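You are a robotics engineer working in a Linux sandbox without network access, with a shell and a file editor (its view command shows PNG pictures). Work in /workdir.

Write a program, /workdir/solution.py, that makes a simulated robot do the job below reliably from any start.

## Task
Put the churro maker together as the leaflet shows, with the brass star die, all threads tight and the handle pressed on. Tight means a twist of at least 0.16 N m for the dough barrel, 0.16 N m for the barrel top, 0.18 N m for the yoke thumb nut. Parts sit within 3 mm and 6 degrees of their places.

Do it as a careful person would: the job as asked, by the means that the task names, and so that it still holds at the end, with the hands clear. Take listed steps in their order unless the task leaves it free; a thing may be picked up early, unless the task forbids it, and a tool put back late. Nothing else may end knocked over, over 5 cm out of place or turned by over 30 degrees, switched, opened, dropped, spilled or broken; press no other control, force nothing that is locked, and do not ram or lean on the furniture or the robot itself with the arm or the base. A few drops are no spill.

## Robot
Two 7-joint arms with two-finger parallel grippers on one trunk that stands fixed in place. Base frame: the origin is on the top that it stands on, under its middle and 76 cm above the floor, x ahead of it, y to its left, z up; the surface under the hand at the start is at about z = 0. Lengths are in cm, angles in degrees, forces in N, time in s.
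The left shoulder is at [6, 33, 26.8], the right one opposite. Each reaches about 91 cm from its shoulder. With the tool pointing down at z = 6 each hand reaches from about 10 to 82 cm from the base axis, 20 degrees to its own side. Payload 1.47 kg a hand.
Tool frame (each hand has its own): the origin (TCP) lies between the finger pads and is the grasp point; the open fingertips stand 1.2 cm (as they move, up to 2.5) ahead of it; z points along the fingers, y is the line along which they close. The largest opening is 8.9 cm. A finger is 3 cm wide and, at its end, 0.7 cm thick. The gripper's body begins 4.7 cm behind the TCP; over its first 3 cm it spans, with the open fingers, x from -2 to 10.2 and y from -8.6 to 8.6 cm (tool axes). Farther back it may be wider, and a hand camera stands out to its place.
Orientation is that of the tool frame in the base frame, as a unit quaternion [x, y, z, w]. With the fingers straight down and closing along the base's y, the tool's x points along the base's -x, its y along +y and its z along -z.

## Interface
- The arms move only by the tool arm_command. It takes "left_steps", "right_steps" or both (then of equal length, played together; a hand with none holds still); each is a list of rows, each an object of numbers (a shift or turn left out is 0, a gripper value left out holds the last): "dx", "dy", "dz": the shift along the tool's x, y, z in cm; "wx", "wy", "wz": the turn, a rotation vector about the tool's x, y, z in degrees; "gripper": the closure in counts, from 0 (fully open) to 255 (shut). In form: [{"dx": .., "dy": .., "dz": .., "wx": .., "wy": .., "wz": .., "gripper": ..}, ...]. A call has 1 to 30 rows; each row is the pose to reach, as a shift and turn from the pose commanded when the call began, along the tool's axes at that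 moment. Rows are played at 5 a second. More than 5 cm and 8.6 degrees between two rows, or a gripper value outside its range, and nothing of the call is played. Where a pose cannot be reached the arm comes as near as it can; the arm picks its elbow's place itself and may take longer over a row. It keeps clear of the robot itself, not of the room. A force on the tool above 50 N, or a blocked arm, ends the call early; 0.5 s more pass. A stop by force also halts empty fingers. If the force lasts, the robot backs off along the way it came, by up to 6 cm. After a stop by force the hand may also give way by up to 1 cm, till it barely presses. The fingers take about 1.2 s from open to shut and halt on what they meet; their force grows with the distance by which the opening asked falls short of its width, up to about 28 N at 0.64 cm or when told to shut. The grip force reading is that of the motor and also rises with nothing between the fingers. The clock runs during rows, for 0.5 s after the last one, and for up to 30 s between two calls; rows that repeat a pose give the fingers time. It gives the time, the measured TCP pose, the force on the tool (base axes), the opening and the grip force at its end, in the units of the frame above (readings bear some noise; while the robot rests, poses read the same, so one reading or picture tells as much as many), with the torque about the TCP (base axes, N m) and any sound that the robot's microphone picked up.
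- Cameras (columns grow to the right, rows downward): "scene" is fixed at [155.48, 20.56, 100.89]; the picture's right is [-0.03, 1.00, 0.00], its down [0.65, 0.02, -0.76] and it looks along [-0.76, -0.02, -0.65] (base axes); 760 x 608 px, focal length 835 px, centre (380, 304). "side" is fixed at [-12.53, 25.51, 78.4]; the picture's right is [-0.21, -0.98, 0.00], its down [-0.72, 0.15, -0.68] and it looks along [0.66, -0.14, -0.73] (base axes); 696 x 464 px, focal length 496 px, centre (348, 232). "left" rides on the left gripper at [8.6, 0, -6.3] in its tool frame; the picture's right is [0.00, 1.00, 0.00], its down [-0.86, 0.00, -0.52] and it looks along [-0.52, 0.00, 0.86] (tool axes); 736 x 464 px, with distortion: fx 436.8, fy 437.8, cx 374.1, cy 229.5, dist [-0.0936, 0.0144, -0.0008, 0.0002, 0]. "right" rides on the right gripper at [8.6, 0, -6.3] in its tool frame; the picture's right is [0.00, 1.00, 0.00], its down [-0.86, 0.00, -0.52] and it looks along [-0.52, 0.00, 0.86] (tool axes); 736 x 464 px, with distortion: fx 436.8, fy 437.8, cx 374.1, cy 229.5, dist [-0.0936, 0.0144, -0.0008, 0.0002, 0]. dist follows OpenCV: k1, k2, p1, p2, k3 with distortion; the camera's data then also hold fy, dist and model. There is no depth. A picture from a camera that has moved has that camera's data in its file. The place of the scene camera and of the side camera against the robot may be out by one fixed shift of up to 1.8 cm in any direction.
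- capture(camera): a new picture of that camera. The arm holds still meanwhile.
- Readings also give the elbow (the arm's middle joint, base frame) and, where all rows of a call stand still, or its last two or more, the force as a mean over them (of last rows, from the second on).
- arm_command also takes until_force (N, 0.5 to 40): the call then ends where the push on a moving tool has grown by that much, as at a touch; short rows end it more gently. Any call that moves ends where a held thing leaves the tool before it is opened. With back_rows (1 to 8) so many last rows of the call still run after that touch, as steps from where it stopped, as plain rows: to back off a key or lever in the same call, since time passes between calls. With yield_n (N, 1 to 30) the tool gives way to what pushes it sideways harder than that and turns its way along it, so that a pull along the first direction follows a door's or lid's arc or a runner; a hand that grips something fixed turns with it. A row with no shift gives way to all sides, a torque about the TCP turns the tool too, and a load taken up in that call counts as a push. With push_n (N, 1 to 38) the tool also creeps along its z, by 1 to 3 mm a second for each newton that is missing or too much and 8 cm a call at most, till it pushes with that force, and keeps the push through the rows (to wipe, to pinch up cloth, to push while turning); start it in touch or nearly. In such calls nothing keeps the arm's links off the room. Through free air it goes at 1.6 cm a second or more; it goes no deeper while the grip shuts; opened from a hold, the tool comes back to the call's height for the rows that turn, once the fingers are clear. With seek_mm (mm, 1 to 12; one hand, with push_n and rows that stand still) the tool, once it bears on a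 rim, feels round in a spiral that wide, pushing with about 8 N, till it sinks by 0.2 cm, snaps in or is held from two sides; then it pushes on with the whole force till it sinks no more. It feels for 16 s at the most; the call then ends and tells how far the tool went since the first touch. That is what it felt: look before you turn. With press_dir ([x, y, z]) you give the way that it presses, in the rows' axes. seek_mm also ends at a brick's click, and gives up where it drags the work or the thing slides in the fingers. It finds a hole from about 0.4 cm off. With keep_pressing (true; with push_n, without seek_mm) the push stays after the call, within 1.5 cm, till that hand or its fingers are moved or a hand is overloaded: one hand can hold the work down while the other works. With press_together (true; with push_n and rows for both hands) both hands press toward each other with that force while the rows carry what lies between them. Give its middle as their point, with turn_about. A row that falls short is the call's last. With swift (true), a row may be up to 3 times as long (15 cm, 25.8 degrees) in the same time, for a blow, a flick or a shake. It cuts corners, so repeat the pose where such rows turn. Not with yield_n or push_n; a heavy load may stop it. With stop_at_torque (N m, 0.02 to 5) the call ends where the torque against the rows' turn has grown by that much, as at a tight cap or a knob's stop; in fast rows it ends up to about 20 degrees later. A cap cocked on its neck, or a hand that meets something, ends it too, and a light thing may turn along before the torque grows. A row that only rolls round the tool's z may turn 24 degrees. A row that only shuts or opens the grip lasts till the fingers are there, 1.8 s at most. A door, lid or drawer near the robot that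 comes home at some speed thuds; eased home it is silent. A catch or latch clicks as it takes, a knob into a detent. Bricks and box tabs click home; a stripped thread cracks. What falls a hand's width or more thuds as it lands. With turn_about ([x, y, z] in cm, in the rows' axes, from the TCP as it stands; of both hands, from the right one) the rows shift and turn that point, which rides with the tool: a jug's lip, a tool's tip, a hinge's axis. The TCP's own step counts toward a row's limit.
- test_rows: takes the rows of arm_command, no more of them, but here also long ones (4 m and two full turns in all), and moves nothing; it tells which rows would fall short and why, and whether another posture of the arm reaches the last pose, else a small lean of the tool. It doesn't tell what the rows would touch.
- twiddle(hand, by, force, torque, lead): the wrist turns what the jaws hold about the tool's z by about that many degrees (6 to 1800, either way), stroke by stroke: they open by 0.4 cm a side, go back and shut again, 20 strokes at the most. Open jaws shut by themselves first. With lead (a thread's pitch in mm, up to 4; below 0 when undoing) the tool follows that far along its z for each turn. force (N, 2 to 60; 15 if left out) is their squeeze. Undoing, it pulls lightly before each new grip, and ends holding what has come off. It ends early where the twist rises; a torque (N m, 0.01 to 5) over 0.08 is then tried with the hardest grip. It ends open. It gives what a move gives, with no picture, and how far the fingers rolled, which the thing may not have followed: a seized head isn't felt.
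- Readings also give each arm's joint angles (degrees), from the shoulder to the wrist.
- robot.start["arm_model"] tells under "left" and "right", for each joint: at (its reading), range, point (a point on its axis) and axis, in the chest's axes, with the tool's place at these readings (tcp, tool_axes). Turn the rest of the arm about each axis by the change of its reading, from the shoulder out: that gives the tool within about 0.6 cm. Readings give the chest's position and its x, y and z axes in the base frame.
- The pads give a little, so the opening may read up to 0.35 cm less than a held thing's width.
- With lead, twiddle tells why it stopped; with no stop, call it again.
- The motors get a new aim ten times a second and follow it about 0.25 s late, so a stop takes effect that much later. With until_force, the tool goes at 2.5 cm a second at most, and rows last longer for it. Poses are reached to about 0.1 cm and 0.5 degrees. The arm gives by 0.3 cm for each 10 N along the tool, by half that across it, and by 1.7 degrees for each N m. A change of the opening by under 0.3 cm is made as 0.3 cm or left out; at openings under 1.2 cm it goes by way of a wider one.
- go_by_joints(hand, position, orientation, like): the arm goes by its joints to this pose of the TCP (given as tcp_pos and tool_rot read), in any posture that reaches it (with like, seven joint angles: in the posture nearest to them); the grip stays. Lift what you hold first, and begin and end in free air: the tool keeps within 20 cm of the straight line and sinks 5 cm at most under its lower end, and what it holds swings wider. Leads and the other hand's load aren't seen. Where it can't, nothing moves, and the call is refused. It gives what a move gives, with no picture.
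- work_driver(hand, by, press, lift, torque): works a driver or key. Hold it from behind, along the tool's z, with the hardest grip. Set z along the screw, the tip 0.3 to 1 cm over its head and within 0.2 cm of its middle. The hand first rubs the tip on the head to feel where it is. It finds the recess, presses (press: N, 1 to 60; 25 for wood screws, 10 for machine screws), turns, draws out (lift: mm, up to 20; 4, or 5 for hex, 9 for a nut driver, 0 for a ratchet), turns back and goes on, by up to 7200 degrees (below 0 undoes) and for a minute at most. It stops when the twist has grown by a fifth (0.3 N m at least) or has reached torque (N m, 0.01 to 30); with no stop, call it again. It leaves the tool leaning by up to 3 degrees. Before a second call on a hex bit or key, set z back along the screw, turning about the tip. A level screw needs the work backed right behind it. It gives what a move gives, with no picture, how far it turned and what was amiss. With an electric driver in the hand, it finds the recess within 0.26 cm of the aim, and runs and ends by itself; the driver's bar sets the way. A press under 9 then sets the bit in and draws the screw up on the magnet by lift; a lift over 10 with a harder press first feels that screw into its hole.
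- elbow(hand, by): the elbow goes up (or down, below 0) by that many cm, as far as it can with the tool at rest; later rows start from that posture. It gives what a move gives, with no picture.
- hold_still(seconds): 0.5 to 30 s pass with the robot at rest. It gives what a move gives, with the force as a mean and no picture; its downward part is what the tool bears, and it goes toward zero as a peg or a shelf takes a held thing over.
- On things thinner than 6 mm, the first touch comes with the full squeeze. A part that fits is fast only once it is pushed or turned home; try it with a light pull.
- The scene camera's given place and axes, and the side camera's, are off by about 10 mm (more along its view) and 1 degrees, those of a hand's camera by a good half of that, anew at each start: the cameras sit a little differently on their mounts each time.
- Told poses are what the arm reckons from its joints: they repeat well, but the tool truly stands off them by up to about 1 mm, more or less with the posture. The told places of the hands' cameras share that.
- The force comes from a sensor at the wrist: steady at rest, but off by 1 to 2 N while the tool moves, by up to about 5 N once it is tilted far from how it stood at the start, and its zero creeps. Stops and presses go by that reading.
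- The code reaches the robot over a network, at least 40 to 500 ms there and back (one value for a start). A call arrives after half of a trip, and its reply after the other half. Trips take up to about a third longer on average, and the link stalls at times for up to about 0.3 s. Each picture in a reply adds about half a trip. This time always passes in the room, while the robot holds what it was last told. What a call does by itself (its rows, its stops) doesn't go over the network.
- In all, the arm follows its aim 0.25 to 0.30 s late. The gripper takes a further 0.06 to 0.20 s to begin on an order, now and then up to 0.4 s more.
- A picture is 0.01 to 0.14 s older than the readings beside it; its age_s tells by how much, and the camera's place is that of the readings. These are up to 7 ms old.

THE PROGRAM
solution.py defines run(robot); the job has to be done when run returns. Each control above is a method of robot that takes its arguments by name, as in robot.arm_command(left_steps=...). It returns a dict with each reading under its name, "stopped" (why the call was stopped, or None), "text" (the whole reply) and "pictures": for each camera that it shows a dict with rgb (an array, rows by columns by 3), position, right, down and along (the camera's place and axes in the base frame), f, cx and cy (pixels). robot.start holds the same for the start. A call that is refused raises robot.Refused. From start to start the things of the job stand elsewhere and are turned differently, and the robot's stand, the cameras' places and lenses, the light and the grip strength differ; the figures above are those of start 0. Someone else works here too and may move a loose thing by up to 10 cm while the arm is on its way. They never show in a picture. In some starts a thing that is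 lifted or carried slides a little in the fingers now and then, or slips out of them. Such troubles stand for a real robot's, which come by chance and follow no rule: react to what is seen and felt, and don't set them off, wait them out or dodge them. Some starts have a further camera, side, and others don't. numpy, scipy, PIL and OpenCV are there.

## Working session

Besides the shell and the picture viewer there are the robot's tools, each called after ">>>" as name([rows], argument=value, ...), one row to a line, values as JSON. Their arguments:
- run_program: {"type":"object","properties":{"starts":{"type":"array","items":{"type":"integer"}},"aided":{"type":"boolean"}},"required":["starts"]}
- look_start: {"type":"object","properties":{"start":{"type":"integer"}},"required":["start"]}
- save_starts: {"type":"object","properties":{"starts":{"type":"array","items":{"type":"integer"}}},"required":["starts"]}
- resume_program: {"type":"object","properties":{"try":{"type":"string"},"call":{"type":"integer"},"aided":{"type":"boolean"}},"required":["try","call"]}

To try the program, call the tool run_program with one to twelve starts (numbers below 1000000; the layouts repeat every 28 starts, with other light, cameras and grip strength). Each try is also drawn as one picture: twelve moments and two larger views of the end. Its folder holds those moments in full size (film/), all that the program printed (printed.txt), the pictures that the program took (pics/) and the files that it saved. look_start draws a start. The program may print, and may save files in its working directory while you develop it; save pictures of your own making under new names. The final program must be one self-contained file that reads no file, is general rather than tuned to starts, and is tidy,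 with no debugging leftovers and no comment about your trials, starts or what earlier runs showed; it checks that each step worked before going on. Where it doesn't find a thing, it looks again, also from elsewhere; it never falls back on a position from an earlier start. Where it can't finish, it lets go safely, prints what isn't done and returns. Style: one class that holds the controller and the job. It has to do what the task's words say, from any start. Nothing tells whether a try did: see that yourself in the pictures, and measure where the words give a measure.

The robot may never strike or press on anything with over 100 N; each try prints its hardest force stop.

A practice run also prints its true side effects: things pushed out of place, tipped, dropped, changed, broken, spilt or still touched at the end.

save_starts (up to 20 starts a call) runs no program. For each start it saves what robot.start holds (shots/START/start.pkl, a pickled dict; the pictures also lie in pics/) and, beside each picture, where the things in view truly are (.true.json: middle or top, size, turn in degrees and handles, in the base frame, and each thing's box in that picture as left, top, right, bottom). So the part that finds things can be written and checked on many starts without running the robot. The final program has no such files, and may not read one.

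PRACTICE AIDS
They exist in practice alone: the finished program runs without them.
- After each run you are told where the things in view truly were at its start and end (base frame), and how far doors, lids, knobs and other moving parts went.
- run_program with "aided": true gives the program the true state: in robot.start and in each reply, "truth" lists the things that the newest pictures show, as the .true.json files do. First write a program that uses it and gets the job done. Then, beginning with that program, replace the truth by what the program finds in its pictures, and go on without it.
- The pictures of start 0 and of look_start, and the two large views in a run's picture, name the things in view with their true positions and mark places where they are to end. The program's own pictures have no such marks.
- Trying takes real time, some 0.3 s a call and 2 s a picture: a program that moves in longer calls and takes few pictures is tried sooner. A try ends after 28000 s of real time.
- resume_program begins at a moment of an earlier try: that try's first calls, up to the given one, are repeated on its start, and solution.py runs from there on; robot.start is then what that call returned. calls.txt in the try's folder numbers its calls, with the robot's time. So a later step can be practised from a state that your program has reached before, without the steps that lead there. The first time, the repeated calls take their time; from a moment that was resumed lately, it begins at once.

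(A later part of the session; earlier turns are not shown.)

```bash
cd /workdir && cat > dev/lg.sh <<'E'
#!/bin/bash
# lg.sh run from to [c]: compact log between call numbers; c = with calls
awk -v a=$2 -v b=$3 -v c=$4 '{ if (match($0,/^ *[#@][0-9]+/)) {n=substr($1,2)+0}; if (n>=a && n<=b && (c || $1!~/^#/) && $0!~/capture|^ S|^  *0\./) print }' /workdir/runs/$1/log.txt | sed -E 's/ +/ /g; s/\[ /[/g; s/ \]/]/g; s/\(left hand\)|\(right hand\)//; s/ q\[[^]]*\]//; s/ \[\]$//; s/([^0-9])0\./\1./g; s/ t[0-9]+ / /; s/stopped in//' | cut -c1-150 | uniq -f1
E
chmod +x dev/lg.sh; dev/lg.sh 010_start30 280 700 | grep -v "plan\|reach_for"; dev/lg.sh 010_start31 325 345 c
```

```text
@288 refit_held: [1.4 .02 2.58] ax[-28.87 .07] drip saucer at[46.85 25.85 4.68] tilt.1 rel[3.16 5.08 3.93] err[.15 .05 .08] ttilt0 [.65]
@288 line_up: seat[46.86 19.88] off[. .] [.65 .57]
@291 insert: True z1.96 [.65 .57]
@300 inspect: drip saucer at[46.74 19.82 2.73] tilt.0 rel[-.08 .01 1.98] err[-.06 .02 .13] ttilt0 [.77 .66 .89 .89 .72]
@300 do_step: [.74 .86 .86 .88 .75 .83 .69 .82 .46 .58 .74 .73]
The drip saucer is in place.
@307 inspect: yoke at[18.66 3.31 1.81] tilt.0 err[-.04 .01 .01] ttilt0 [.6 .78 .77 .87 .69]
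@318 refit_held: [.05 . 2.38] ax[.34 -.12] yoke at[46.8 25.78 11.24] tilt.0 rel[3.09 5.06 10.34] err[. .08 .04] ttilt0 [.65]
@318 line_up: seat[46.79 19.84] off[. .] [.65 .62]
@321 insert: True z6.62 [.65 .62]
@330 inspect: yoke at[46.81 19.86 7.52] tilt.0 rel[-.02 -.02 6.62] err[.01 .06 .02] ttilt0 [.82 .07 .77 .77 .77]
@330 do_step: [.6 .78 .77 .87 .69 .71 .65 .62 .82 .07 .77 .77]
The yoke is in place.
@337 inspect: thumb nut at[66.12 26.74 2.03] tilt.0 err[.02 .04 .03] ttilt0 [.63 .79 .78 .79 .7 .66 .67 .49]
@348 refit_held: [.15 .02 3.54] ax[-1.97 .04] thumb nut at[46.65 13.58 11.5] tilt1.9 rel[-3.47 -5.3 10.4] err[-.05 -.02 .1] ttilt0 [.67]
@348 line_up: seat[41.56 16.65] off[. .] [.67 .77]
@357 insert: True z8.29 [.67 .77]
@366 inspect: thumb nut at[41.53 16.65 9.34] tilt.0 rel[-6.21 -.01 8.24] err[.03 .05 .04] ttilt0 [.75 .02 .8 .8 .86]
@419 screw: True [.76]
@426 inspect: thumb nut at[41.53 16.64 8.76] tilt.0 rel[-6.21 -.01 7.66] err[.03 .04 .06] ttilt0 [.76 .02 .78 .76 .84]
@426 do_step: [.63 .79 .78 .79 .7 .66 .67 .49 .81 .67 .77 .75]
The thumb nut is in place.
@433 inspect: thumb nut at[84.03 27.13 2.07] tilt.0 err[-.07 .03 .07] ttilt0 [.67 .84 .84 .75 .63 .45]
@443 refit_held: [-.5 .02 3.54] ax[14.92 -.07] thumb nut at[46.14 23.19 11.42] tilt.2 rel[1.14 3.19 10.32] err[-.06 -.01 .02] ttilt0 [.71]
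@443 line_up: seat[52.09 23.1] off[. .] [.71 .71]
@446 insert: True z8.25 [.71 .71]
@455 inspect: thumb nut at[52.1 23.12 9.34] tilt.0 rel[6.18 . 8.24] err[-. .02 .04] ttilt0 [.72 .05 .82 .82 .69]
@497 screw: True [.76]
@504 inspect: thumb nut at[52.1 23.11 8.7] tilt.0 rel[6.13 .02 7.6] err[. .01 .] ttilt0 [.73 .05 .82 .82 .68]
@504 do_step: [.67 .84 .84 .75 .63 .45 .78 .71 .71 .72 .05 .82]
The thumb nut is in place.
@511 inspect: star die at[30.08 -10.33 2.65] tilt3.3 err[-.02 .07 .15] ttilt3 [.61 .73 .74 .87 .83]
@523 refit_held: [.04 .02 4.4] ax[. -.27] star die at[41.63 22.91 11.51] tilt.1 rel[-2.92 5.29 9.96] err[-.07 .01 .11] ttilt0 [.62]
@523 line_up: seat[46.78 19.84] off[.02 .03] [.62 .7]
@527 insert: True z6.39 [.62 .7]
@536 inspect: star die at[46.85 19.82 7.91] tilt.0 rel[-. -.07 6.36] err[-.05 .02 .21] ttilt0 [.8 .03 .76 .76]
@536 do_step: [.61 .73 .74 .87 .83 .76 .62 .7 .8 .03 .76 .76]
The star die is in place.
@543 inspect: gasket at[26.65 -2.4 1.9] tilt.0 err[-.05 -. .] ttilt0 [-1. .87 .88 .83]
@550 refit_held: [-.02 .03 2.31] ax[-.08 .08] gasket at[26.64 -2.44 4.45] tilt.3 err[-.06 -.04 2.55] ttilt0 [.01]
Trying again: the fingers didn't get the gasket.
@551 recover:
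@558 inspect: gasket at[26.66 -2.4 1.92] tilt.0 err[-.04 . .02] ttilt0 [-1. .87 .87 .81]
@565 refit_held: [-.01 .01 2.3] ax[-. -.34] gasket at[26.6 -2.49 4.39] tilt.1 err[. .01 2.49] ttilt0 [.01]
Trying again: the fingers didn't get the gasket.
@566 recover:
@573 inspect: gasket at[26.63 -2.42 1.92] tilt.0 err[.03 .08 .02] ttilt0 [-1. .88 .88 .82]
@580 refit_held: [.04 -.01 2.32] ax[.06 -.22] gasket at[26.65 -2.47 4.42] tilt.0 err[-.05 -.07 2.52] ttilt0 [.01]
Trying again: the fingers didn't get the gasket.
@581 recover:
@588 inspect: gasket at[26.71 -2.4 1.9] tilt.0 err[.01 -. .] ttilt0 [-1. .88 .88 .81]
@595 refit_held: [-.32 -.01 2.63] ax[2.16 -.25] gasket at[26.49 -2.16 4.08] tilt2.2 err[-.21 .24 -.32] ttilt0 [.84]
@601 refit_held: [-.32 -.01 2.63] ax[2.16 -.25] gasket at[40.83 19.91 11.45] tilt.1 rel[-5.09 3.13 11.25] err[-6.27 .31 2.05] ttilt5 [.1]
@601 line_up: seat[46.85 19.8] off[.04 -.05] [.1 .71]
@605 insert: True z9.23 [.1 .71]
@614 inspect: gasket at[47.05 19.69 9.44] tilt4.2 rel[.09 -.27 9.24] err[-.05 -.01 .04] ttilt4 [.8 -1. .83 .84]
Trying again: the gasket slipped out of the fingers.
@621 recover:
@629 seek: 16 gasket at[47.07 19.66 10.59] tilt4.2 rel[.1 -.3 10.39] err[.07 -.14 1.29] ttilt2 LOST [.05]
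@640 seek: 35 gasket at[47.07 19.66 10.59] tilt4.2 rel[.1 -.3 10.39] err[.07 -.14 1.29] ttilt2 LOST [.03]
@665 seek: 60 gasket at[47.07 19.66 10.59] tilt4.2 rel[.1 -.3 10.39] err[.07 -.14 1.29] ttilt2 LOST [.07]
Giving up: the gasket isn't found. Not fitted: gasket, barrel, plunger, barrel top, handle.
@666 recover:
END sim 1309 real 1472 cpu 78 calls 667
 #325 arm l p[25.89,-4.76,8.62] F[-.2,-.3,.1] Tz.0 w5.59/.1 
 #326 arm l p[25.96,-4.69,4.11] F[-.1,-.1,.1] Tz.01 w5.59/.2 
@326 reach_for: gasket at[25.94 -4.72 1.95] tilt.0 err[.04 -.02 .05] ttilt0 [.86]
 #327 arm l p[25.97,-4.7,4.11] F[-.1,-.1,.2] Tz.01 w4.15/.7 
 #328 arm l p[25.94,-4.76,6.62] F[-.3,-.1,.2] Tz.0 w4.08/.0 
@329 refit_held: [-.03 -. 2.36] ax[-.04 .34] gasket at[25.91 -4.78 4.46] tilt.0 err[.01 -.08 2.56] ttilt0 [.02]
Trying again: the fingers didn't get the gasket.
 #330 arm l p[25.93,-4.74,6.59] F[-.2,.0,-.1] Tz.0 w6.29/.0 
@330 recover:
@330 plan: left cost.20 lean0/0 g[. . 2.32] seat
 #331 arm l p[25.93,-4.75,6.59] F[-.4,-.2,.0] Tz.0 w8.88/.0 
 #332 go_ l p[25.97,-4.75,13.21] F[.1,-.2,-.1] Tz.0 w8.88/.1 
 #334 go_ l p[25.96,-4.71,13.11] F[-.2,-.2,.2] Tz.01 w8.88/.0 
 #336 go_ l p[25.95,-4.71,13.16] F[-.2,-.4,.3] Tz.0 w8.88/.2 
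@337 inspect: gasket at[25.93 -4.68 1.93] tilt.0 err[.03 .02 .03] ttilt0 [-1. .82 .82 .79]
@337 plan: left cost.20 lean0/0 g[. . 2.32] seat
 #338 go_ l p[25.95,-4.7,9.54] F[-.1,-.5,.4] Tz.0 w8.88/.2 
 #340 arm l p[25.94,-4.73,8.55] F[-.1,-.5,.4] Tz.01 w5.59/.1 
 #341 arm l p[25.88,-4.69,4.04] F[.1,-.1,.2] Tz.02 w5.59/.0 
@341 reach_for: gasket at[25.92 -4.71 1.93] tilt.0 err[.02 -.01 .03] ttilt0 [.82]
 #342 arm l p[25.89,-4.69,4.04] F[-.1,-.1,.6] Tz.02 w4.13/1.1 
 #343 arm l p[25.85,-4.64,6.58] F[.0,-.3,.0] Tz.01 w4.08/.2 
@344 refit_held: [.01 -.02 2.31] ax[.34 -.12] gasket at[25.88 -4.66 4.47] tilt.0 err[.08 .04 2.57] ttilt0 [.01]
Trying again: the fingers didn't get the gasket.
 #345 arm l p[25.91,-4.68,6.51] F[.1,-.2,.1] Tz.0 w6.29/.1 
@345 recover:
@345 plan: left cost.20 lean0/0 g[. -. 2.32] seat
```

```bash
cd /workdir && wc -l src/* dev/*.py && ls
```

```text
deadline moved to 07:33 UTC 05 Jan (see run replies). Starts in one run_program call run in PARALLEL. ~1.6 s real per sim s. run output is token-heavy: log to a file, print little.
run 007: slips-out are FREQUENT (3 of 7 picks): call stops with 'the held thing left the tool'; things mostly land upright. Must react only (no dodging/triggering). weights: yoke1.4N die1.9 plunger1.2 top.55 nut.5. barrel body dia 4.7, rod dia 1.2, handle 2.2. gasket is soft: opening 4.15 holds it (finger force ~0.6). left: +wz lowers j7. Hitting j7 limit swings the elbow wildly. swift gives no faster roll.
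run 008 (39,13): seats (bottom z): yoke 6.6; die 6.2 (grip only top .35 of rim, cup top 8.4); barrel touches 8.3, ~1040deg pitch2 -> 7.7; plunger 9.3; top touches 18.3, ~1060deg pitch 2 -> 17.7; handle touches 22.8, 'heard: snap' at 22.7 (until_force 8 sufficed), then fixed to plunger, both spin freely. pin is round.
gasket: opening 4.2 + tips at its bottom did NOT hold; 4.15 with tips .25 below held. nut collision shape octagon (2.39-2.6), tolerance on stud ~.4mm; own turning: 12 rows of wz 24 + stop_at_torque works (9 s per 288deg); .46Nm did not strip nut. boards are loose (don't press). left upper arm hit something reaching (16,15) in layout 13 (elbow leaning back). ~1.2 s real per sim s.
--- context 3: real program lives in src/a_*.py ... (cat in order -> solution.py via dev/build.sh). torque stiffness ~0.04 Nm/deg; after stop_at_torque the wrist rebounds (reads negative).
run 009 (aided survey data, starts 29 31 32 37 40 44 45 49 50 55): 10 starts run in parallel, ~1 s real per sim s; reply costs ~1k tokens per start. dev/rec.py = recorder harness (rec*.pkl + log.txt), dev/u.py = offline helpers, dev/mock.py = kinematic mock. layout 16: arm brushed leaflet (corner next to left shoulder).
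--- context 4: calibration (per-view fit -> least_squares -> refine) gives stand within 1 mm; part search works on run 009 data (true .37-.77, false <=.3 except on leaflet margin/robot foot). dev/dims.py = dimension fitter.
   198 src/a_geometry.py
   111 src/b_things.py
   163 src/c_robot.py
   237 src/d_vision.py
   105 src/e_find.py
   191 src/f_motion.py
   209 src/g_survey.py
   388 src/h_carry.py
     1 dev/arm.py
    12 dev/cam.py
    13 dev/crop.py
    27 dev/dims.py
    59 dev/e1.py
    14 dev/e2.py
    25 dev/kin.py
    21 dev/lay.py
    49 dev/lib0.py
    41 dev/lib1.py
    58 dev/lib2.py
    46 dev/m.py
   100 dev/meas.py
    26 dev/mock.py
    14 dev/mont.py
    39 dev/rec.py
     7 dev/show.py
  1602 dev/sol.py
    14 dev/t.py
    17 dev/tab.py
    34 dev/trace.py
    50 dev/u.py
  3871 total
dev
pics
runs
shots
solution.py
src
start0
v
```

```bash
cd /workdir && cat src/a_geometry.py src/b_things.py src/c_robot.py
```

```text
"""Puts the churro maker together as its leaflet shows.

Every thing is modelled as a few tubes and boxes. The same models serve to find the things in the
pictures, to plan grasps and ways that keep clear, and to check each step.
Lengths are in cm and angles in degrees; poses are 4 x 4 matrices in the base frame.
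"""
from contextlib import suppress
from copy import copy
from functools import lru_cache
from itertools import product
from types import SimpleNamespace as Record

import cv2
import numpy as np
from numpy.lib.stride_tricks import sliding_window_view
from scipy.optimize import least_squares
from scipy.spatial import Delaunay
from scipy.spatial.transform import Rotation

X, Y, Z = np.eye(3)
FLAT = X + Y
BLUE, RED, BRASS, WHITE, STEEL, ORANGE, WOOD, DARK = range(8)


# ---------------------------------------------------------------- poses and solids

def norm(v):
    return np.linalg.norm(v, axis=-1)


def unit(v):
    return v / (norm(v)[..., None] + 1e-12)


def ramp(value, zero, one):
    return np.clip((value - zero) / (one - zero), 0, 1)


def shift(by):
    pose = np.eye(4)
    pose[:3, 3] = by
    return pose


def turn(vector):
    pose = np.eye(4)
    pose[:3, :3] = cv2.Rodrigues(np.radians(vector, dtype=float))[0]
    return pose


def turn_of(pose):
    return Rotation.from_matrix(pose[..., :3, :3]).as_rotvec(degrees=True)


def inverse(pose):
    return np.linalg.inv(pose)


def apply(pose, points):
    """Carries points by one pose, or by each of a stack of poses."""
    if pose.ndim == 2:
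        return points @ pose[:3, :3].T + pose[:3, 3]
    return points @ pose[:, :3, :3].transpose(0, 2, 1) + pose[:, None, :3, 3]


def angle_between(a, b):
    return np.degrees(np.arccos(np.clip((unit(a) * unit(b)).sum(-1), -1, 1)))


def heading(v):
    return np.degrees(np.arctan2(v[..., 1], v[..., 0]))


def wrap(angle, period=360):
    return (angle + period / 2) % period - period / 2


def tilt_of(pose):
    return angle_between(pose[..., :3, 2], Z)


def turned(pose, vector, point):
    """The pose turned about a point, both given in the base frame."""
    return shift(point) @ turn(vector) @ shift(-point) @ pose


def levelled(pose, point=0 * Z):
    """The pose set upright about one of its own points."""
    return turned(pose, unit(np.cross(pose[:3, 2], Z)) * tilt_of(pose), apply(pose, point))


def disc(middle, radius, step):
    """A grid of points on the table around middle."""
    ticks = np.arange(-(radius // step), radius // step + 1) * step
    offsets = np.array(list(product(ticks, ticks, [0])))
    return middle * FLAT + offsets[norm(offsets) <= radius]


def tube(inner, outer, bottom, top, colour, x=0.0):
    return x, inner, outer, bottom, top, colour


def box(x, y, z, colour):
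    return x[0], y[0], z[0], x[1], y[1], z[1], colour


def distance(solid, points):
    """Signed distance from a solid to points given in its own frame."""
    near = np.full(points.shape[:-1], np.inf)
    for x, inner, outer, bottom, top, _ in solid.tubes:
        radius = np.hypot(points[..., 0] - x, points[..., 1])
        across = np.maximum(radius - outer, inner - radius) if inner else radius - outer
        along = np.maximum(points[..., 2] - top, bottom - points[..., 2])
        outside = np.hypot(np.maximum(across, 0), np.maximum(along, 0))
        near = np.minimum(near, outside + np.minimum(np.maximum(across, along), 0))
    for corners in solid.boxes:
        beyond = np.maximum(corners[:3] - points, points - corners[3:6])
        near = np.minimum(near, norm(np.maximum(beyond, 0)) + np.minimum(beyond.max(-1), 0))
    return near


def cast(solid, eye, rays, skin=0.0):
    """How far each unit ray goes till it meets the solid, shrunk by skin, and the colour there."""
    rays = np.where(abs(rays) < 1e-9, 1e-9, rays)
    hits = []
    if len(solid.tubes):
        x, inner, outer, bottom, top, _ = solid.tubes.T[:, :, None]
        low, high = (bottom + skin - eye[2]) / rays[:, 2], (top - skin - eye[2]) / rays[:, 2]
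        flat = rays[:, 0] ** 2 + rays[:, 1] ** 2
        nearest = -((eye[0] - x) * rays[:, 0] + eye[1] * rays[:, 1]) / flat
        miss = (eye[0] - x) ** 2 + eye[1] ** 2 - flat * nearest ** 2
        wall = np.sqrt(np.maximum((outer - skin) ** 2 - miss, 0) / flat)
        bore = np.sqrt(np.maximum((inner + skin * (inner > 0)) ** 2 - miss, 0) / flat)
        enter = np.maximum(np.minimum(low, high), nearest - wall)
        enter = np.where(abs(enter - nearest) < bore, nearest + bore, enter)
        leave = np.minimum(np.maximum(low, high), nearest + wall)
        hits.append(np.where((enter < leave) & (enter > 0), enter, np.inf))
    if len(solid.boxes):
        low = (solid.boxes[:, :3, None] + skin - eye[:, None]) / rays.T
        high = (solid.boxes[:, 3:6, None] - skin - eye[:, None]) / rays.T
        enter, leave = np.minimum(low, high).max(1), np.maximum(low, high).min(1)
        hits.append(np.where((enter < leave) & (enter > 0), enter, np.inf))
    hits = np.vstack(hits)
    return hits.min(0), solid.colours[hits.argmin(0)]


def bare_solid(tubes=(), boxes=()):
    tubes, boxes = np.array(tubes, float).reshape(-1, 6), np.array(boxes, float).reshape(-1, 7)
    return Record(tubes=tubes, boxes=boxes, colours=np.r_[tubes[:, 5], boxes[:, 6]].astype(int),
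                  centre=np.zeros(3), radius=np.inf)


def make_solid(tubes=(), boxes=(), step=0.3):
    """A solid with points along its edges and round walls."""
    def line(a, b):
        count = max(int(norm(b - a) / step), 1)
        share = (np.arange(count)[:, None] + 0.5) / count
        return np.c_[a + share * (b - a), np.tile(unit(b - a), (count, 1))]

    solid = bare_solid(tubes, boxes)
    edges, walls = [], []
    for x, inner, outer, bottom, top, _ in solid.tubes:
        for radius, z in product([r for r in (inner, outer) if r], (bottom, top)):
            a = np.linspace(0, 2 * np.pi, max(int(2 * np.pi * radius / step), 10), endpoint=False)
            edges.append(np.c_[x + radius * np.cos(a), radius * np.sin(a), z + 0 * a,
                               -np.sin(a), np.cos(a), 0 * a])
        walls += [(x, outer, z) for z in np.arange(bottom + step / 2, top - step / 3, step)]
    for corners in solid.boxes:
        for a, axis in product(product(*corners[:6].reshape(2, 3).T), range(3)):
            if a[axis] == corners[axis]:
                edges.append(line(np.array(a), np.where(np.arange(3) == axis, corners[3:6], a)))
    edges = np.unique(np.vstack(edges).round(4), axis=0)
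    solid.cloud = edges[:, :3]
    # A true edge has material in one or in three of the four quarters around it.
    up = np.where(abs(edges[:, 5:]) > 0.9, X, Z)
    side = np.cross(edges[:, 3:], up)
    filled = sum(distance(solid, edges[:, :3] + 0.02 * (i * up + j * side)) < 0
                 for i, j in product((-1, 1), repeat=2))
    solid.edges = edges[filled % 2 == 1]
    solid.walls = np.array(walls).reshape(-1, 3)
    solid.centre = (solid.cloud.min(0) + solid.cloud.max(0)).round(1) / 2
    solid.radius = norm(solid.cloud - solid.centre).max()
    solid.height = solid.cloud[:, 2].max()
    return solid


def clearance(centres, radii, obstacles):
    """The least gap, up to 5 cm, between each set of balls (N x M x 3) and the (solid, pose) pairs."""
    gaps = np.full(centres.shape[:2], 5.0)
    radii = np.broadcast_to(radii, gaps.shape)
    for solid, pose in obstacles:
        offset = centres - apply(pose, solid.centre)
        near = np.einsum("nmk,nmk->nm", offset, offset) < (solid.radius + radii + 5) ** 2
        if near.any():
            gap = distance(solid, apply(inverse(pose), centres[near])) - radii[near]
            gaps[near] = np.minimum(gaps[near], gap)
    return gaps.min(1)


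# ---------------------------------------------------------------- the things

STUD_X = 6.2
BOARD_TOP = 0.9
FLOORS = (BOARD_TOP, 0.0, 1.6)    # parts lie on a board, on the table or on a board's pedestal
LOOSE = [2, 2, 0.7, 12, 12, 20]    # how far a fit may stray: shifts along, then turns about x, y, z
LEVEL = [2, 2, 0.03, 0.1, 0.1, 10]

STAND = make_solid(
    [tube(3.03, 3.34, 1.8, 2.05, BLUE)]
    + [t for x in (-STUD_X, STUD_X) for t in (tube(0, 0.7, 1.8, 6.6, BLUE, x), tube(0, 0.3, 6.6, 8.6, STEEL, x))],
    [box((-9.42, 9.42), (-6.92, 6.92), (0.08, 1.72), BLUE)], step=0.4)
SAUCER = make_solid([tube(0, 2.9, 0, 0.25, WHITE), tube(2.72, 2.9, 0.25, 1.5, WHITE)])
YOKE = make_solid(
    [tube(1.23, 2.9, 0, 1.0, STEEL), tube(2.3, 2.5, 1.0, 1.8, STEEL)]
    + [tube(0, 0.35, -0.03, 1.03, DARK, x) for x in (-STUD_X, STUD_X)],
    [box(x, (-1.4, 1.4), (0, 1.0), STEEL) for x in ((-7.6, -2.4), (2.4, 7.6))])
NUT = make_solid([tube(0.3, 0.62, 0, 1.1, BRASS), tube(0.3, 1.27, 1.1, 2.2, BRASS)], step=0.15)
STAR_DIE, PLAIN_DIE = (
    make_solid([tube(0.5, 0.8, 0, 1.45, colour), tube(0.5, 2.2, 1.45, 2.73, colour),
                tube(0.5, 1.58, 2.73, 3.1, colour)], step=0.25) for colour in (BRASS, WHITE))
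GASKET = make_solid([tube(1.65, 2.2, 0, 0.42, RED)], step=0.25)
BARREL = make_solid([tube(2.55, 2.88, 0, 1.6, STEEL), tube(2.05, 2.88, 1.6, 2.2, STEEL),
                     tube(2.05, 2.35, 2.2, 11, STEEL)])
PLUNGER = make_solid([tube(0, 1.95, 0, 1.5, WHITE), tube(0, 0.6, 1.5, 13.4, STEEL),
                      tube(0, 0.4, 13.4, 14.5, STEEL)], step=0.25)
TOP = make_solid([tube(2.4, 2.75, 0, 1.1, BLUE), tube(0.65, 2.75, 1.1, 1.6, BLUE),
                  tube(0.65, 1.05, 1.6, 2.2, BLUE)], step=0.25)
HANDLE = make_solid(boxes=[box((-5.5, 5.5), (-1.1, 1.1), (0, 1.8), ORANGE),
                           box((-5.5, 5.5), (-0.65, 0.65), (1.0, 2.2), ORANGE)])
BOARD = make_solid(boxes=[box((-10, 10), (-16.5, 16.5), (0, BOARD_TOP), WOOD)], step=1.0)
LEAFLET = make_solid(boxes=[box((-21, 21), (0, 29.7), (-0.2, 0), WHITE),
                            box((10.3, 19.6), (1.2, 7.7), (0, 0.08), BLUE)], step=1.0)
LEAFLET_AND_PROP = make_solid(boxes=[box((-21.7, 21.7), (low, high), (-depth, 0.8), WHITE)
                                     for low, high, depth in ((-1, 30.5, 2), (2, 24, 7), (5, 16, 15))], step=5)
# The boards' holders: the solid, its place from a board's middle (to any side) and what may cover it.
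HOLDERS = [(make_solid([tube(1.2, 1.85, 0, 1.5, WOOD)]), (5, 11), ("star die", "plain die")),
           (make_solid([tube(2.1, 2.5, 0, 0.5, WOOD)]), (5, 11), ("plunger",)),
           (make_solid([tube(0, 1.8, 0, 0.7, WOOD)]), (5, 1), ("gasket",))]


def rests(*groups):
    """Turns in which a thing may lie: each group is a tilt, a range of headings and their step."""
    return [turn(a * Z) @ turn(tilt) for tilt, span, step in groups for a in range(0, span, step)]


def make_kind(name, solid, colour, spot, size, usual, unusual=(), floors=FLOORS, slack=LOOSE, hull=None):
    """A kind of thing; it shows a patch of the colour, size cm in radius, about the point spot."""
    return Record(name=name, solid=solid, colour=colour, spot=np.array(spot, float), size=size, floors=floors,
                  usual=rests(*usual), unusual=rests(*unusual), slack=slack, hull=hull or solid)


UPRIGHT, UPTURNED, ON_EDGE = (0 * X, 1, 1), (180 * X, 1, 1), (90 * Y, 360, 20)
KINDS = {kind.name: kind for kind in [
    make_kind("stand", STAND, BLUE, 1.7 * Z, 7.0, [(0 * X, 180, 10)], floors=[0.08], slack=LEVEL),
    make_kind("board", BOARD, WOOD, BOARD_TOP * Z, 10.0, [(0 * X, 180, 6)], floors=[0.0], slack=LEVEL),
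    make_kind("leaflet", LEAFLET, BLUE, [15, 4.5, 0], 4.0, [(60 * X, 360, 5)], floors=[0.5], slack=LEVEL,
              hull=LEAFLET_AND_PROP),
    make_kind("gasket", GASKET, RED, 0.4 * Z, 2.6, [UPRIGHT], [(25 * Y, 360, 45)]),
    make_kind("barrel top", TOP, BLUE, 1.5 * Z, 2.8, [UPRIGHT, (15 * Y, 360, 60), UPTURNED], [ON_EDGE]),
    make_kind("drip saucer", SAUCER, WHITE, 0.8 * Z, 2.9, [UPRIGHT], [UPTURNED, (20 * Y, 360, 45), ON_EDGE]),
    make_kind("star die", STAR_DIE, BRASS, 2.4 * Z, 2.2, [UPRIGHT, (48 * Y, 360, 20)], [UPTURNED, ON_EDGE]),
    make_kind("plain die", PLAIN_DIE, WHITE, 2.7 * Z, 2.2, [UPRIGHT], [(48 * Y, 360, 30)]),
    make_kind("handle", HANDLE, ORANGE, 1.8 * Z, 2.0, [(0 * X, 180, 6)],
              [(90 * X, 360, 8), (180 * X, 180, 8), ON_EDGE]),
    make_kind("thumb nut", NUT, BRASS, 1.7 * Z, 1.3, [UPRIGHT, (62 * Y, 360, 30), (90 * Y, 360, 30), UPTURNED]),
    make_kind("plunger", PLUNGER, WHITE, 1.2 * Z, 1.9, [UPRIGHT, (98 * Y, 360, 6)]),
    make_kind("yoke", YOKE, STEEL, 1.0 * Z, 2.9, [(0 * X, 180, 6)], [(180 * X, 180, 6), (75 * X, 360, 10)]),
    make_kind("barrel", BARREL, STEEL, 5.0 * Z, 3.0, [UPRIGHT, (93 * Y, 360, 10)], [UPTURNED]),
]}


def band(width, bottom, top, x=0.0, is_round=True, cost=0.0, squeeze=1.0):
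    """A place to grip a part: the fingers close to squeeze cm under its width, across an upright line."""
    return Record(width=width, bottom=bottom, top=top, x=x, is_round=is_round, cost=cost, squeeze=squeeze)


BANDS = {
    "drip saucer": [band(5.8, 0, 1.5)],
    "yoke": [band(5.8, 0, 1.0)] + [band(2.8, 0, 1.0, x, False, 0.6) for x in (-4.7, 4.7)],
    "thumb nut": [band(2.55, 1.1, 2.2)],
    "star die": [band(4.4, 1.45, 2.73)],
    "gasket": [band(4.4, 0, 0.45, squeeze=0.25)],
    "barrel": [band(4.7, 8, 11), band(4.7, 5, 8)],
    "plunger": [band(1.2, 10.6, 13.4), band(1.2, 6.5, 9.5), band(1.2, 3, 6)],
    "barrel top": [band(5.6, 0, 1.6)],
    "handle": [band(2.2, 0, 1.8, x, False, abs(x) / 3) for x in (0, -3, 3)],
}


def make_step(name, mate, seat, inside, hover, x=0.0, pitch=0.0, tight=0.0, is_round=True):
    """A step of the leaflet. The heights are those of the part's bottom: seat when it is home, inside
    when it has surely gone onto its mate, hover when it is clear above it, rest before it is screwed."""
    return Record(name=name, mate=mate, seat=seat, inside=inside, hover=hover, x=x, pitch=pitch, tight=tight,
                  is_round=is_round, rest=seat + (THREAD_LENGTH if pitch else 0))


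THREAD_LENGTH = 0.6
STEPS = [
    make_step("drip saucer", "stand", 1.8, 2.0, 3.2),
    make_step("yoke", "stand", 6.6, 7.2, 9.6, is_round=False),
    make_step("thumb nut", "stand", 7.6, 8.42, 9.6, -STUD_X, pitch=0.1, tight=0.18),
    make_step("thumb nut", "stand", 7.6, 8.42, 9.6, STUD_X, pitch=0.1, tight=0.18),
    make_step("star die", "yoke", 6.2, 6.7, 9.3),
    make_step("gasket", "star die", 8.93, 9.5, 10.5),
    make_step("barrel", "yoke", 7.7, 8.6, 10.3, pitch=0.2, tight=0.16),
    make_step("plunger", "barrel", 9.3, 10.5, 19.7),
    make_step("barrel top", "plunger", 17.7, 18.52, 24.8, pitch=0.2, tight=0.16),
    make_step("handle", "plunger", 22.7, 23.3, 24.8, is_round=False),
]

# ---------------------------------------------------------------- the robot's own shape

FULL_OPENING = 8.9
CAMERA = shift([8.6, 0, -6.3]) @ turn(-31.1 * Y) @ turn(90 * Z)    # in the tool frame
POINT_DOWN = turn(180 * X)
JOINT_STEP = np.array([1.5, 1.5, 2, 2, 3, 3, 7])    # each moves some part of the hand by about 1.5 cm


def tip_ahead(opening):
    """How far the fingertips stand ahead of the TCP: they swing on links 5.5 cm long."""
    return np.sqrt(5.5 ** 2 - (opening / 2 - 0.9) ** 2) - 3.0


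def finger_solid(opening):
    """The fingers, a little oversize, as they hide things from the hand's camera."""
    half, tip = opening / 2, tip_ahead(opening)
    blocks = [(1.7, -0.12, 0.85, tip - 4.2, tip + 0.15), (1.2, 0.0, 1.5, tip - 4.2, tip - 0.3),
              (2.0, 0.1, 2.1, tip - 6.0, tip - 3.7), (1.3, 1.0, 4.2, tip - 9.0, tip - 4.2)]
    return bare_solid(boxes=[box((-x, x), sorted((s * (half + a), s * (half + b))), (z0, z1), DARK)
                             for x, a, b, z0, z1 in blocks for s in (-1, 1)])


@lru_cache(maxsize=None)
def gripper_balls(opening):
    """Balls (x, y, z, radius) in the tool frame that fill the gripper and its camera."""
    half, tip = opening / 2, tip_ahead(opening)
    side = [(x, half + 0.33, tip - z, 0.33)
            for x, z in product((-1.25, -0.62, 0, 0.62, 1.25), (0.3, 1.0, 1.8, 2.7, 3.6))]
    side += [(x, half + 0.75, tip - z, 0.5) for x, z in product((-0.45, 0.45), (1.1, 2.0, 2.9))]
    side += [(x, half + 1.1 + k * (0.9 - half), tip - 4.6 - k * (tip + 3), 0.8)
             for x, k in product((-1.05, 0, 1.05), (0, 0.25, 0.5))]
    side += [(0, half + 2.4, tip - 5.9, 1.2), (0, half / 2 + 5.2, -6.8, 1.3), (0, 5.5, -8.8, 1.6)]
    side += [(0, 1.0, -6.6, 2.0), (0, 3.0, -6.7, 2.1), (0, 2.3, -9.5, 3.1), (0, 1.2, -13, 3.9)]
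    side += [(8.9, 0.9, -7.2, 1.8), (9.9, 0.7, -8.8, 1.9)]
    middle = [(7.2, 0, -9.8, 1.3), (5.0, 0, -11, 1.4), (-4.2, 0, -9.8, 2.2), (-4.2, 0, -12, 2.2)]
    return np.array(side + [(x, -y, z, r) for x, y, z, r in side] + middle)


def make_arm(model, chest):
    axis = unit(np.array(model["axis"], float))
    return Record(at=np.array(model["at"], float), limits=np.array(model["range"], float).T, axis=axis,
                  cross=np.array([np.cross(np.eye(3), a) for a in axis]),
                  point=np.vstack([model["point"], model["tcp"]]) + chest,
                  tool=np.array(model["tool_axes"], float).T)


def forward(arm, joints):
    """Tool poses, joint places and joint axes for a stack of postures."""
    count = len(joints)
    angles = np.radians(joints - arm.at)[:, :, None, None]
    turns = np.eye(3) + np.sin(angles) * arm.cross + (1 - np.cos(angles)) * (arm.cross @ arm.cross)
    points, axes = np.empty((count, 7, 3)), np.empty((count, 7, 3))
    rotation, place = np.eye(3), arm.point[0]
    for i in range(7):
        points[:, i], axes[:, i] = place, rotation @ arm.axis[i]
        rotation = rotation @ turns[:, i]
        place = place + rotation @ (arm.point[i + 1] - arm.point[i])
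    tools = np.tile(np.eye(4), (count, 1, 1))
    tools[:, :3, :3], tools[:, :3, 3] = rotation @ arm.tool, place
    return tools, points, axes


def solve(arm, tools):
    """Postures with the elbow up for a stack of tool poses, and which of them reach."""
    offset = tools[:, :3, 3] - 20 * tools[:, :3, 2] - arm.point[0]
    joints = np.tile([0.0, 10, 0, 100, 0, 60, 0], (len(tools), 1))
    joints[:, 0] = heading(offset) * arm.axis[0, 2]
    low, high = arm.limits + [[6], [-6]]
    low[[1, 2, 3, 4, 6]] = -42, -50, 28, -120, -1e4    # the upper arm never leans far back
    high[[2, 4, 6]] = 50, 120, 1e4
    ease = np.array([1, 1, 0.3, 1, 0.8, 1, 2])
    now, _, axes = forward(arm, joints)
    joints[:, 6] = np.degrees(np.arctan2((np.cross(now[:, :3, 0], tools[:, :3, 0]) * axes[:, 6]).sum(1)
                                         + (np.cross(now[:, :3, 1], tools[:, :3, 1]) * axes[:, 6]).sum(1),
                                         (now[:, :3, :2] * tools[:, :3, :2]).sum((1, 2))))
    for step in range(26):
        if step < 18:
            joints[:, [2, 4]] *= 0.75
        now, points, axes = forward(arm, joints)
        error = np.c_[(tools - now)[:, :3, 3] / 20,
                      np.radians(turn_of(tools[:, :3, :3] @ now[:, :3, :3].transpose(0, 2, 1)))]
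        rates = np.concatenate([np.cross(axes, now[:, None, :3, 3] - points) / 20, axes], 2) * ease[:, None]
        gram = rates.transpose(0, 2, 1) @ rates + 1e-3 * np.eye(6)
        change = np.degrees(rates @ np.linalg.solve(gram, error[..., None]))[..., 0] * ease
        change *= 30 / np.maximum(abs(change).max(1, keepdims=True), 30)
        joints = np.clip(joints + change, low, high)
    joints[:, 6] = wrap(joints[:, 6])
    return joints, (norm(error) < 0.005) & (abs(joints[:, 6]) < 166)


def body_balls(arm, joints, riders):
    """Centres and radii of balls that fill the arm, with riders: balls given in the tool frame."""
    tools, points, _ = forward(arm, joints)
    balls = np.vstack([(0, 0, -20, 4.5), (0, 0, -25, 4.5), *riders])
    links = [(1, 2, np.linspace(0.35, 1, 5), 6.0), (3, 4, np.linspace(0, 1, 9), 6.0),
             (4, 6, np.linspace(0.3, 1, 3), 4.6)]
    centres = [points[:, a, None] + k[:, None] * (points[:, b] - points[:, a])[:, None] for a, b, k, _ in links]
    radii = [np.full(len(k), radius) for _, _, k, radius in links]
    return np.concatenate([apply(tools, balls[:, :3])] + centres, 1), np.concatenate([balls[:, 3]] + radii)


def load_balls(solid, pose):
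    """Balls that stand for a solid held in this pose."""
    balls = [(*point, 0.1) for point in solid.cloud[::len(solid.cloud) // 60 + 1]]
    for x, _, outer, bottom, top, _ in solid.tubes:
        balls += [(x, 0, z, outer) for z in np.arange(bottom + outer, top - outer, outer)]
    balls = np.array(balls)
    return np.c_[apply(pose, balls[:, :3]), balls[:, 3]]


def awkwardness(joints):
    """A cost for a stretched or folded arm and for a twisted, straight or wound-up wrist."""
    return (ramp(joints[:, 3], 60, 30) + ramp(joints[:, 3], 155, 175) + ramp(joints[:, 1], -25, -45)
            + abs(joints[:, 4]) / 90 + ramp(joints[:, 5], 25, 0) + ramp(abs(joints[:, 6]), 130, 170))


def make_row(values=(), opening=None):
    row = dict(zip(("dx", "dy", "dz", "wx", "wy", "wz"), map(float, values)))
    if opening is not None:
        row["gripper"] = float(255 * ramp(opening, FULL_OPENING, 0))
    return row



# ---------------------------------------------------------------- grasps

SPARE = 1.2    # how much wider than a part the fingers open
SPINS = 24
FINE_PLACES = list(product((0, -0.9, 0.9), (0.5, *np.linspace(0, 1, 12))))


@lru_cache(maxsize=None)
def grasps_of(name):
    """Tool poses in a part's frame and their costs, by band, lean, fine place and spin about its axis."""
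    leans = np.arange(-165, 181, 15)
    spins = np.array([turn(a * Z) for a in np.arange(SPINS) * 360 / SPINS])
    poses = np.empty((len(BANDS[name]), len(leans), len(FINE_PLACES), SPINS, 4, 4))
    costs = np.full(poses.shape[:4], np.inf)
    for index in np.ndindex(poses.shape[:3]):
        grip, lean, (aside, share) = BANDS[name][index[0]], leans[index[1]], FINE_PLACES[index[2]]
        length, tip = grip.top - grip.bottom, tip_ahead(grip.width)
        depth = 0.2 - length / 2 + share * (length + 0.3)
        pose = (shift([grip.x, 0, grip.bottom + length / 2]) @ turn(lean * Y) @ POINT_DOWN
                @ shift([aside, 0, depth - tip]))
        poses[index] = spins @ pose
        x, _, z = apply(inverse(pose), np.linspace([grip.x, 0, grip.bottom], [grip.x, 0, grip.top], 30)).T
        covered = length * np.mean(np.minimum(1.5 - abs(x), tip - z) > 0.08 + 0.2 * abs(np.sin(np.radians(lean))))
        if covered > 0.2:
            cost = grip.cost + 0.15 * abs(aside) + 1.5 * ramp(covered, min(0.9 * length, 2.2), 0.2) ** 2 + 0.1 * share
            costs[index][::1 if grip.is_round else SPINS // 2] = cost
    for grip, pose, cost in zip(BANDS[name], poses, costs):
        usable, balls = np.isfinite(cost), gripper_balls(grip.width)
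        gaps = clearance(apply(pose[usable], balls[:, :3]), balls[:, 3] + 0.3 * (balls[:, 3] > 1),
                         [(KINDS[name].solid, np.eye(4))])
        cost[usable] += np.where(gaps < -0.05, np.inf, 0)
    return poses, costs


def standoff(solid, grasp):
    """The shift back along the tool that takes the fingertips clear of a part."""
    x, _, z = apply(inverse(grasp), solid.cloud).T
    return shift(-max(4.5 - z[abs(x) < 4].min(initial=0), 5.5) * Z)
```

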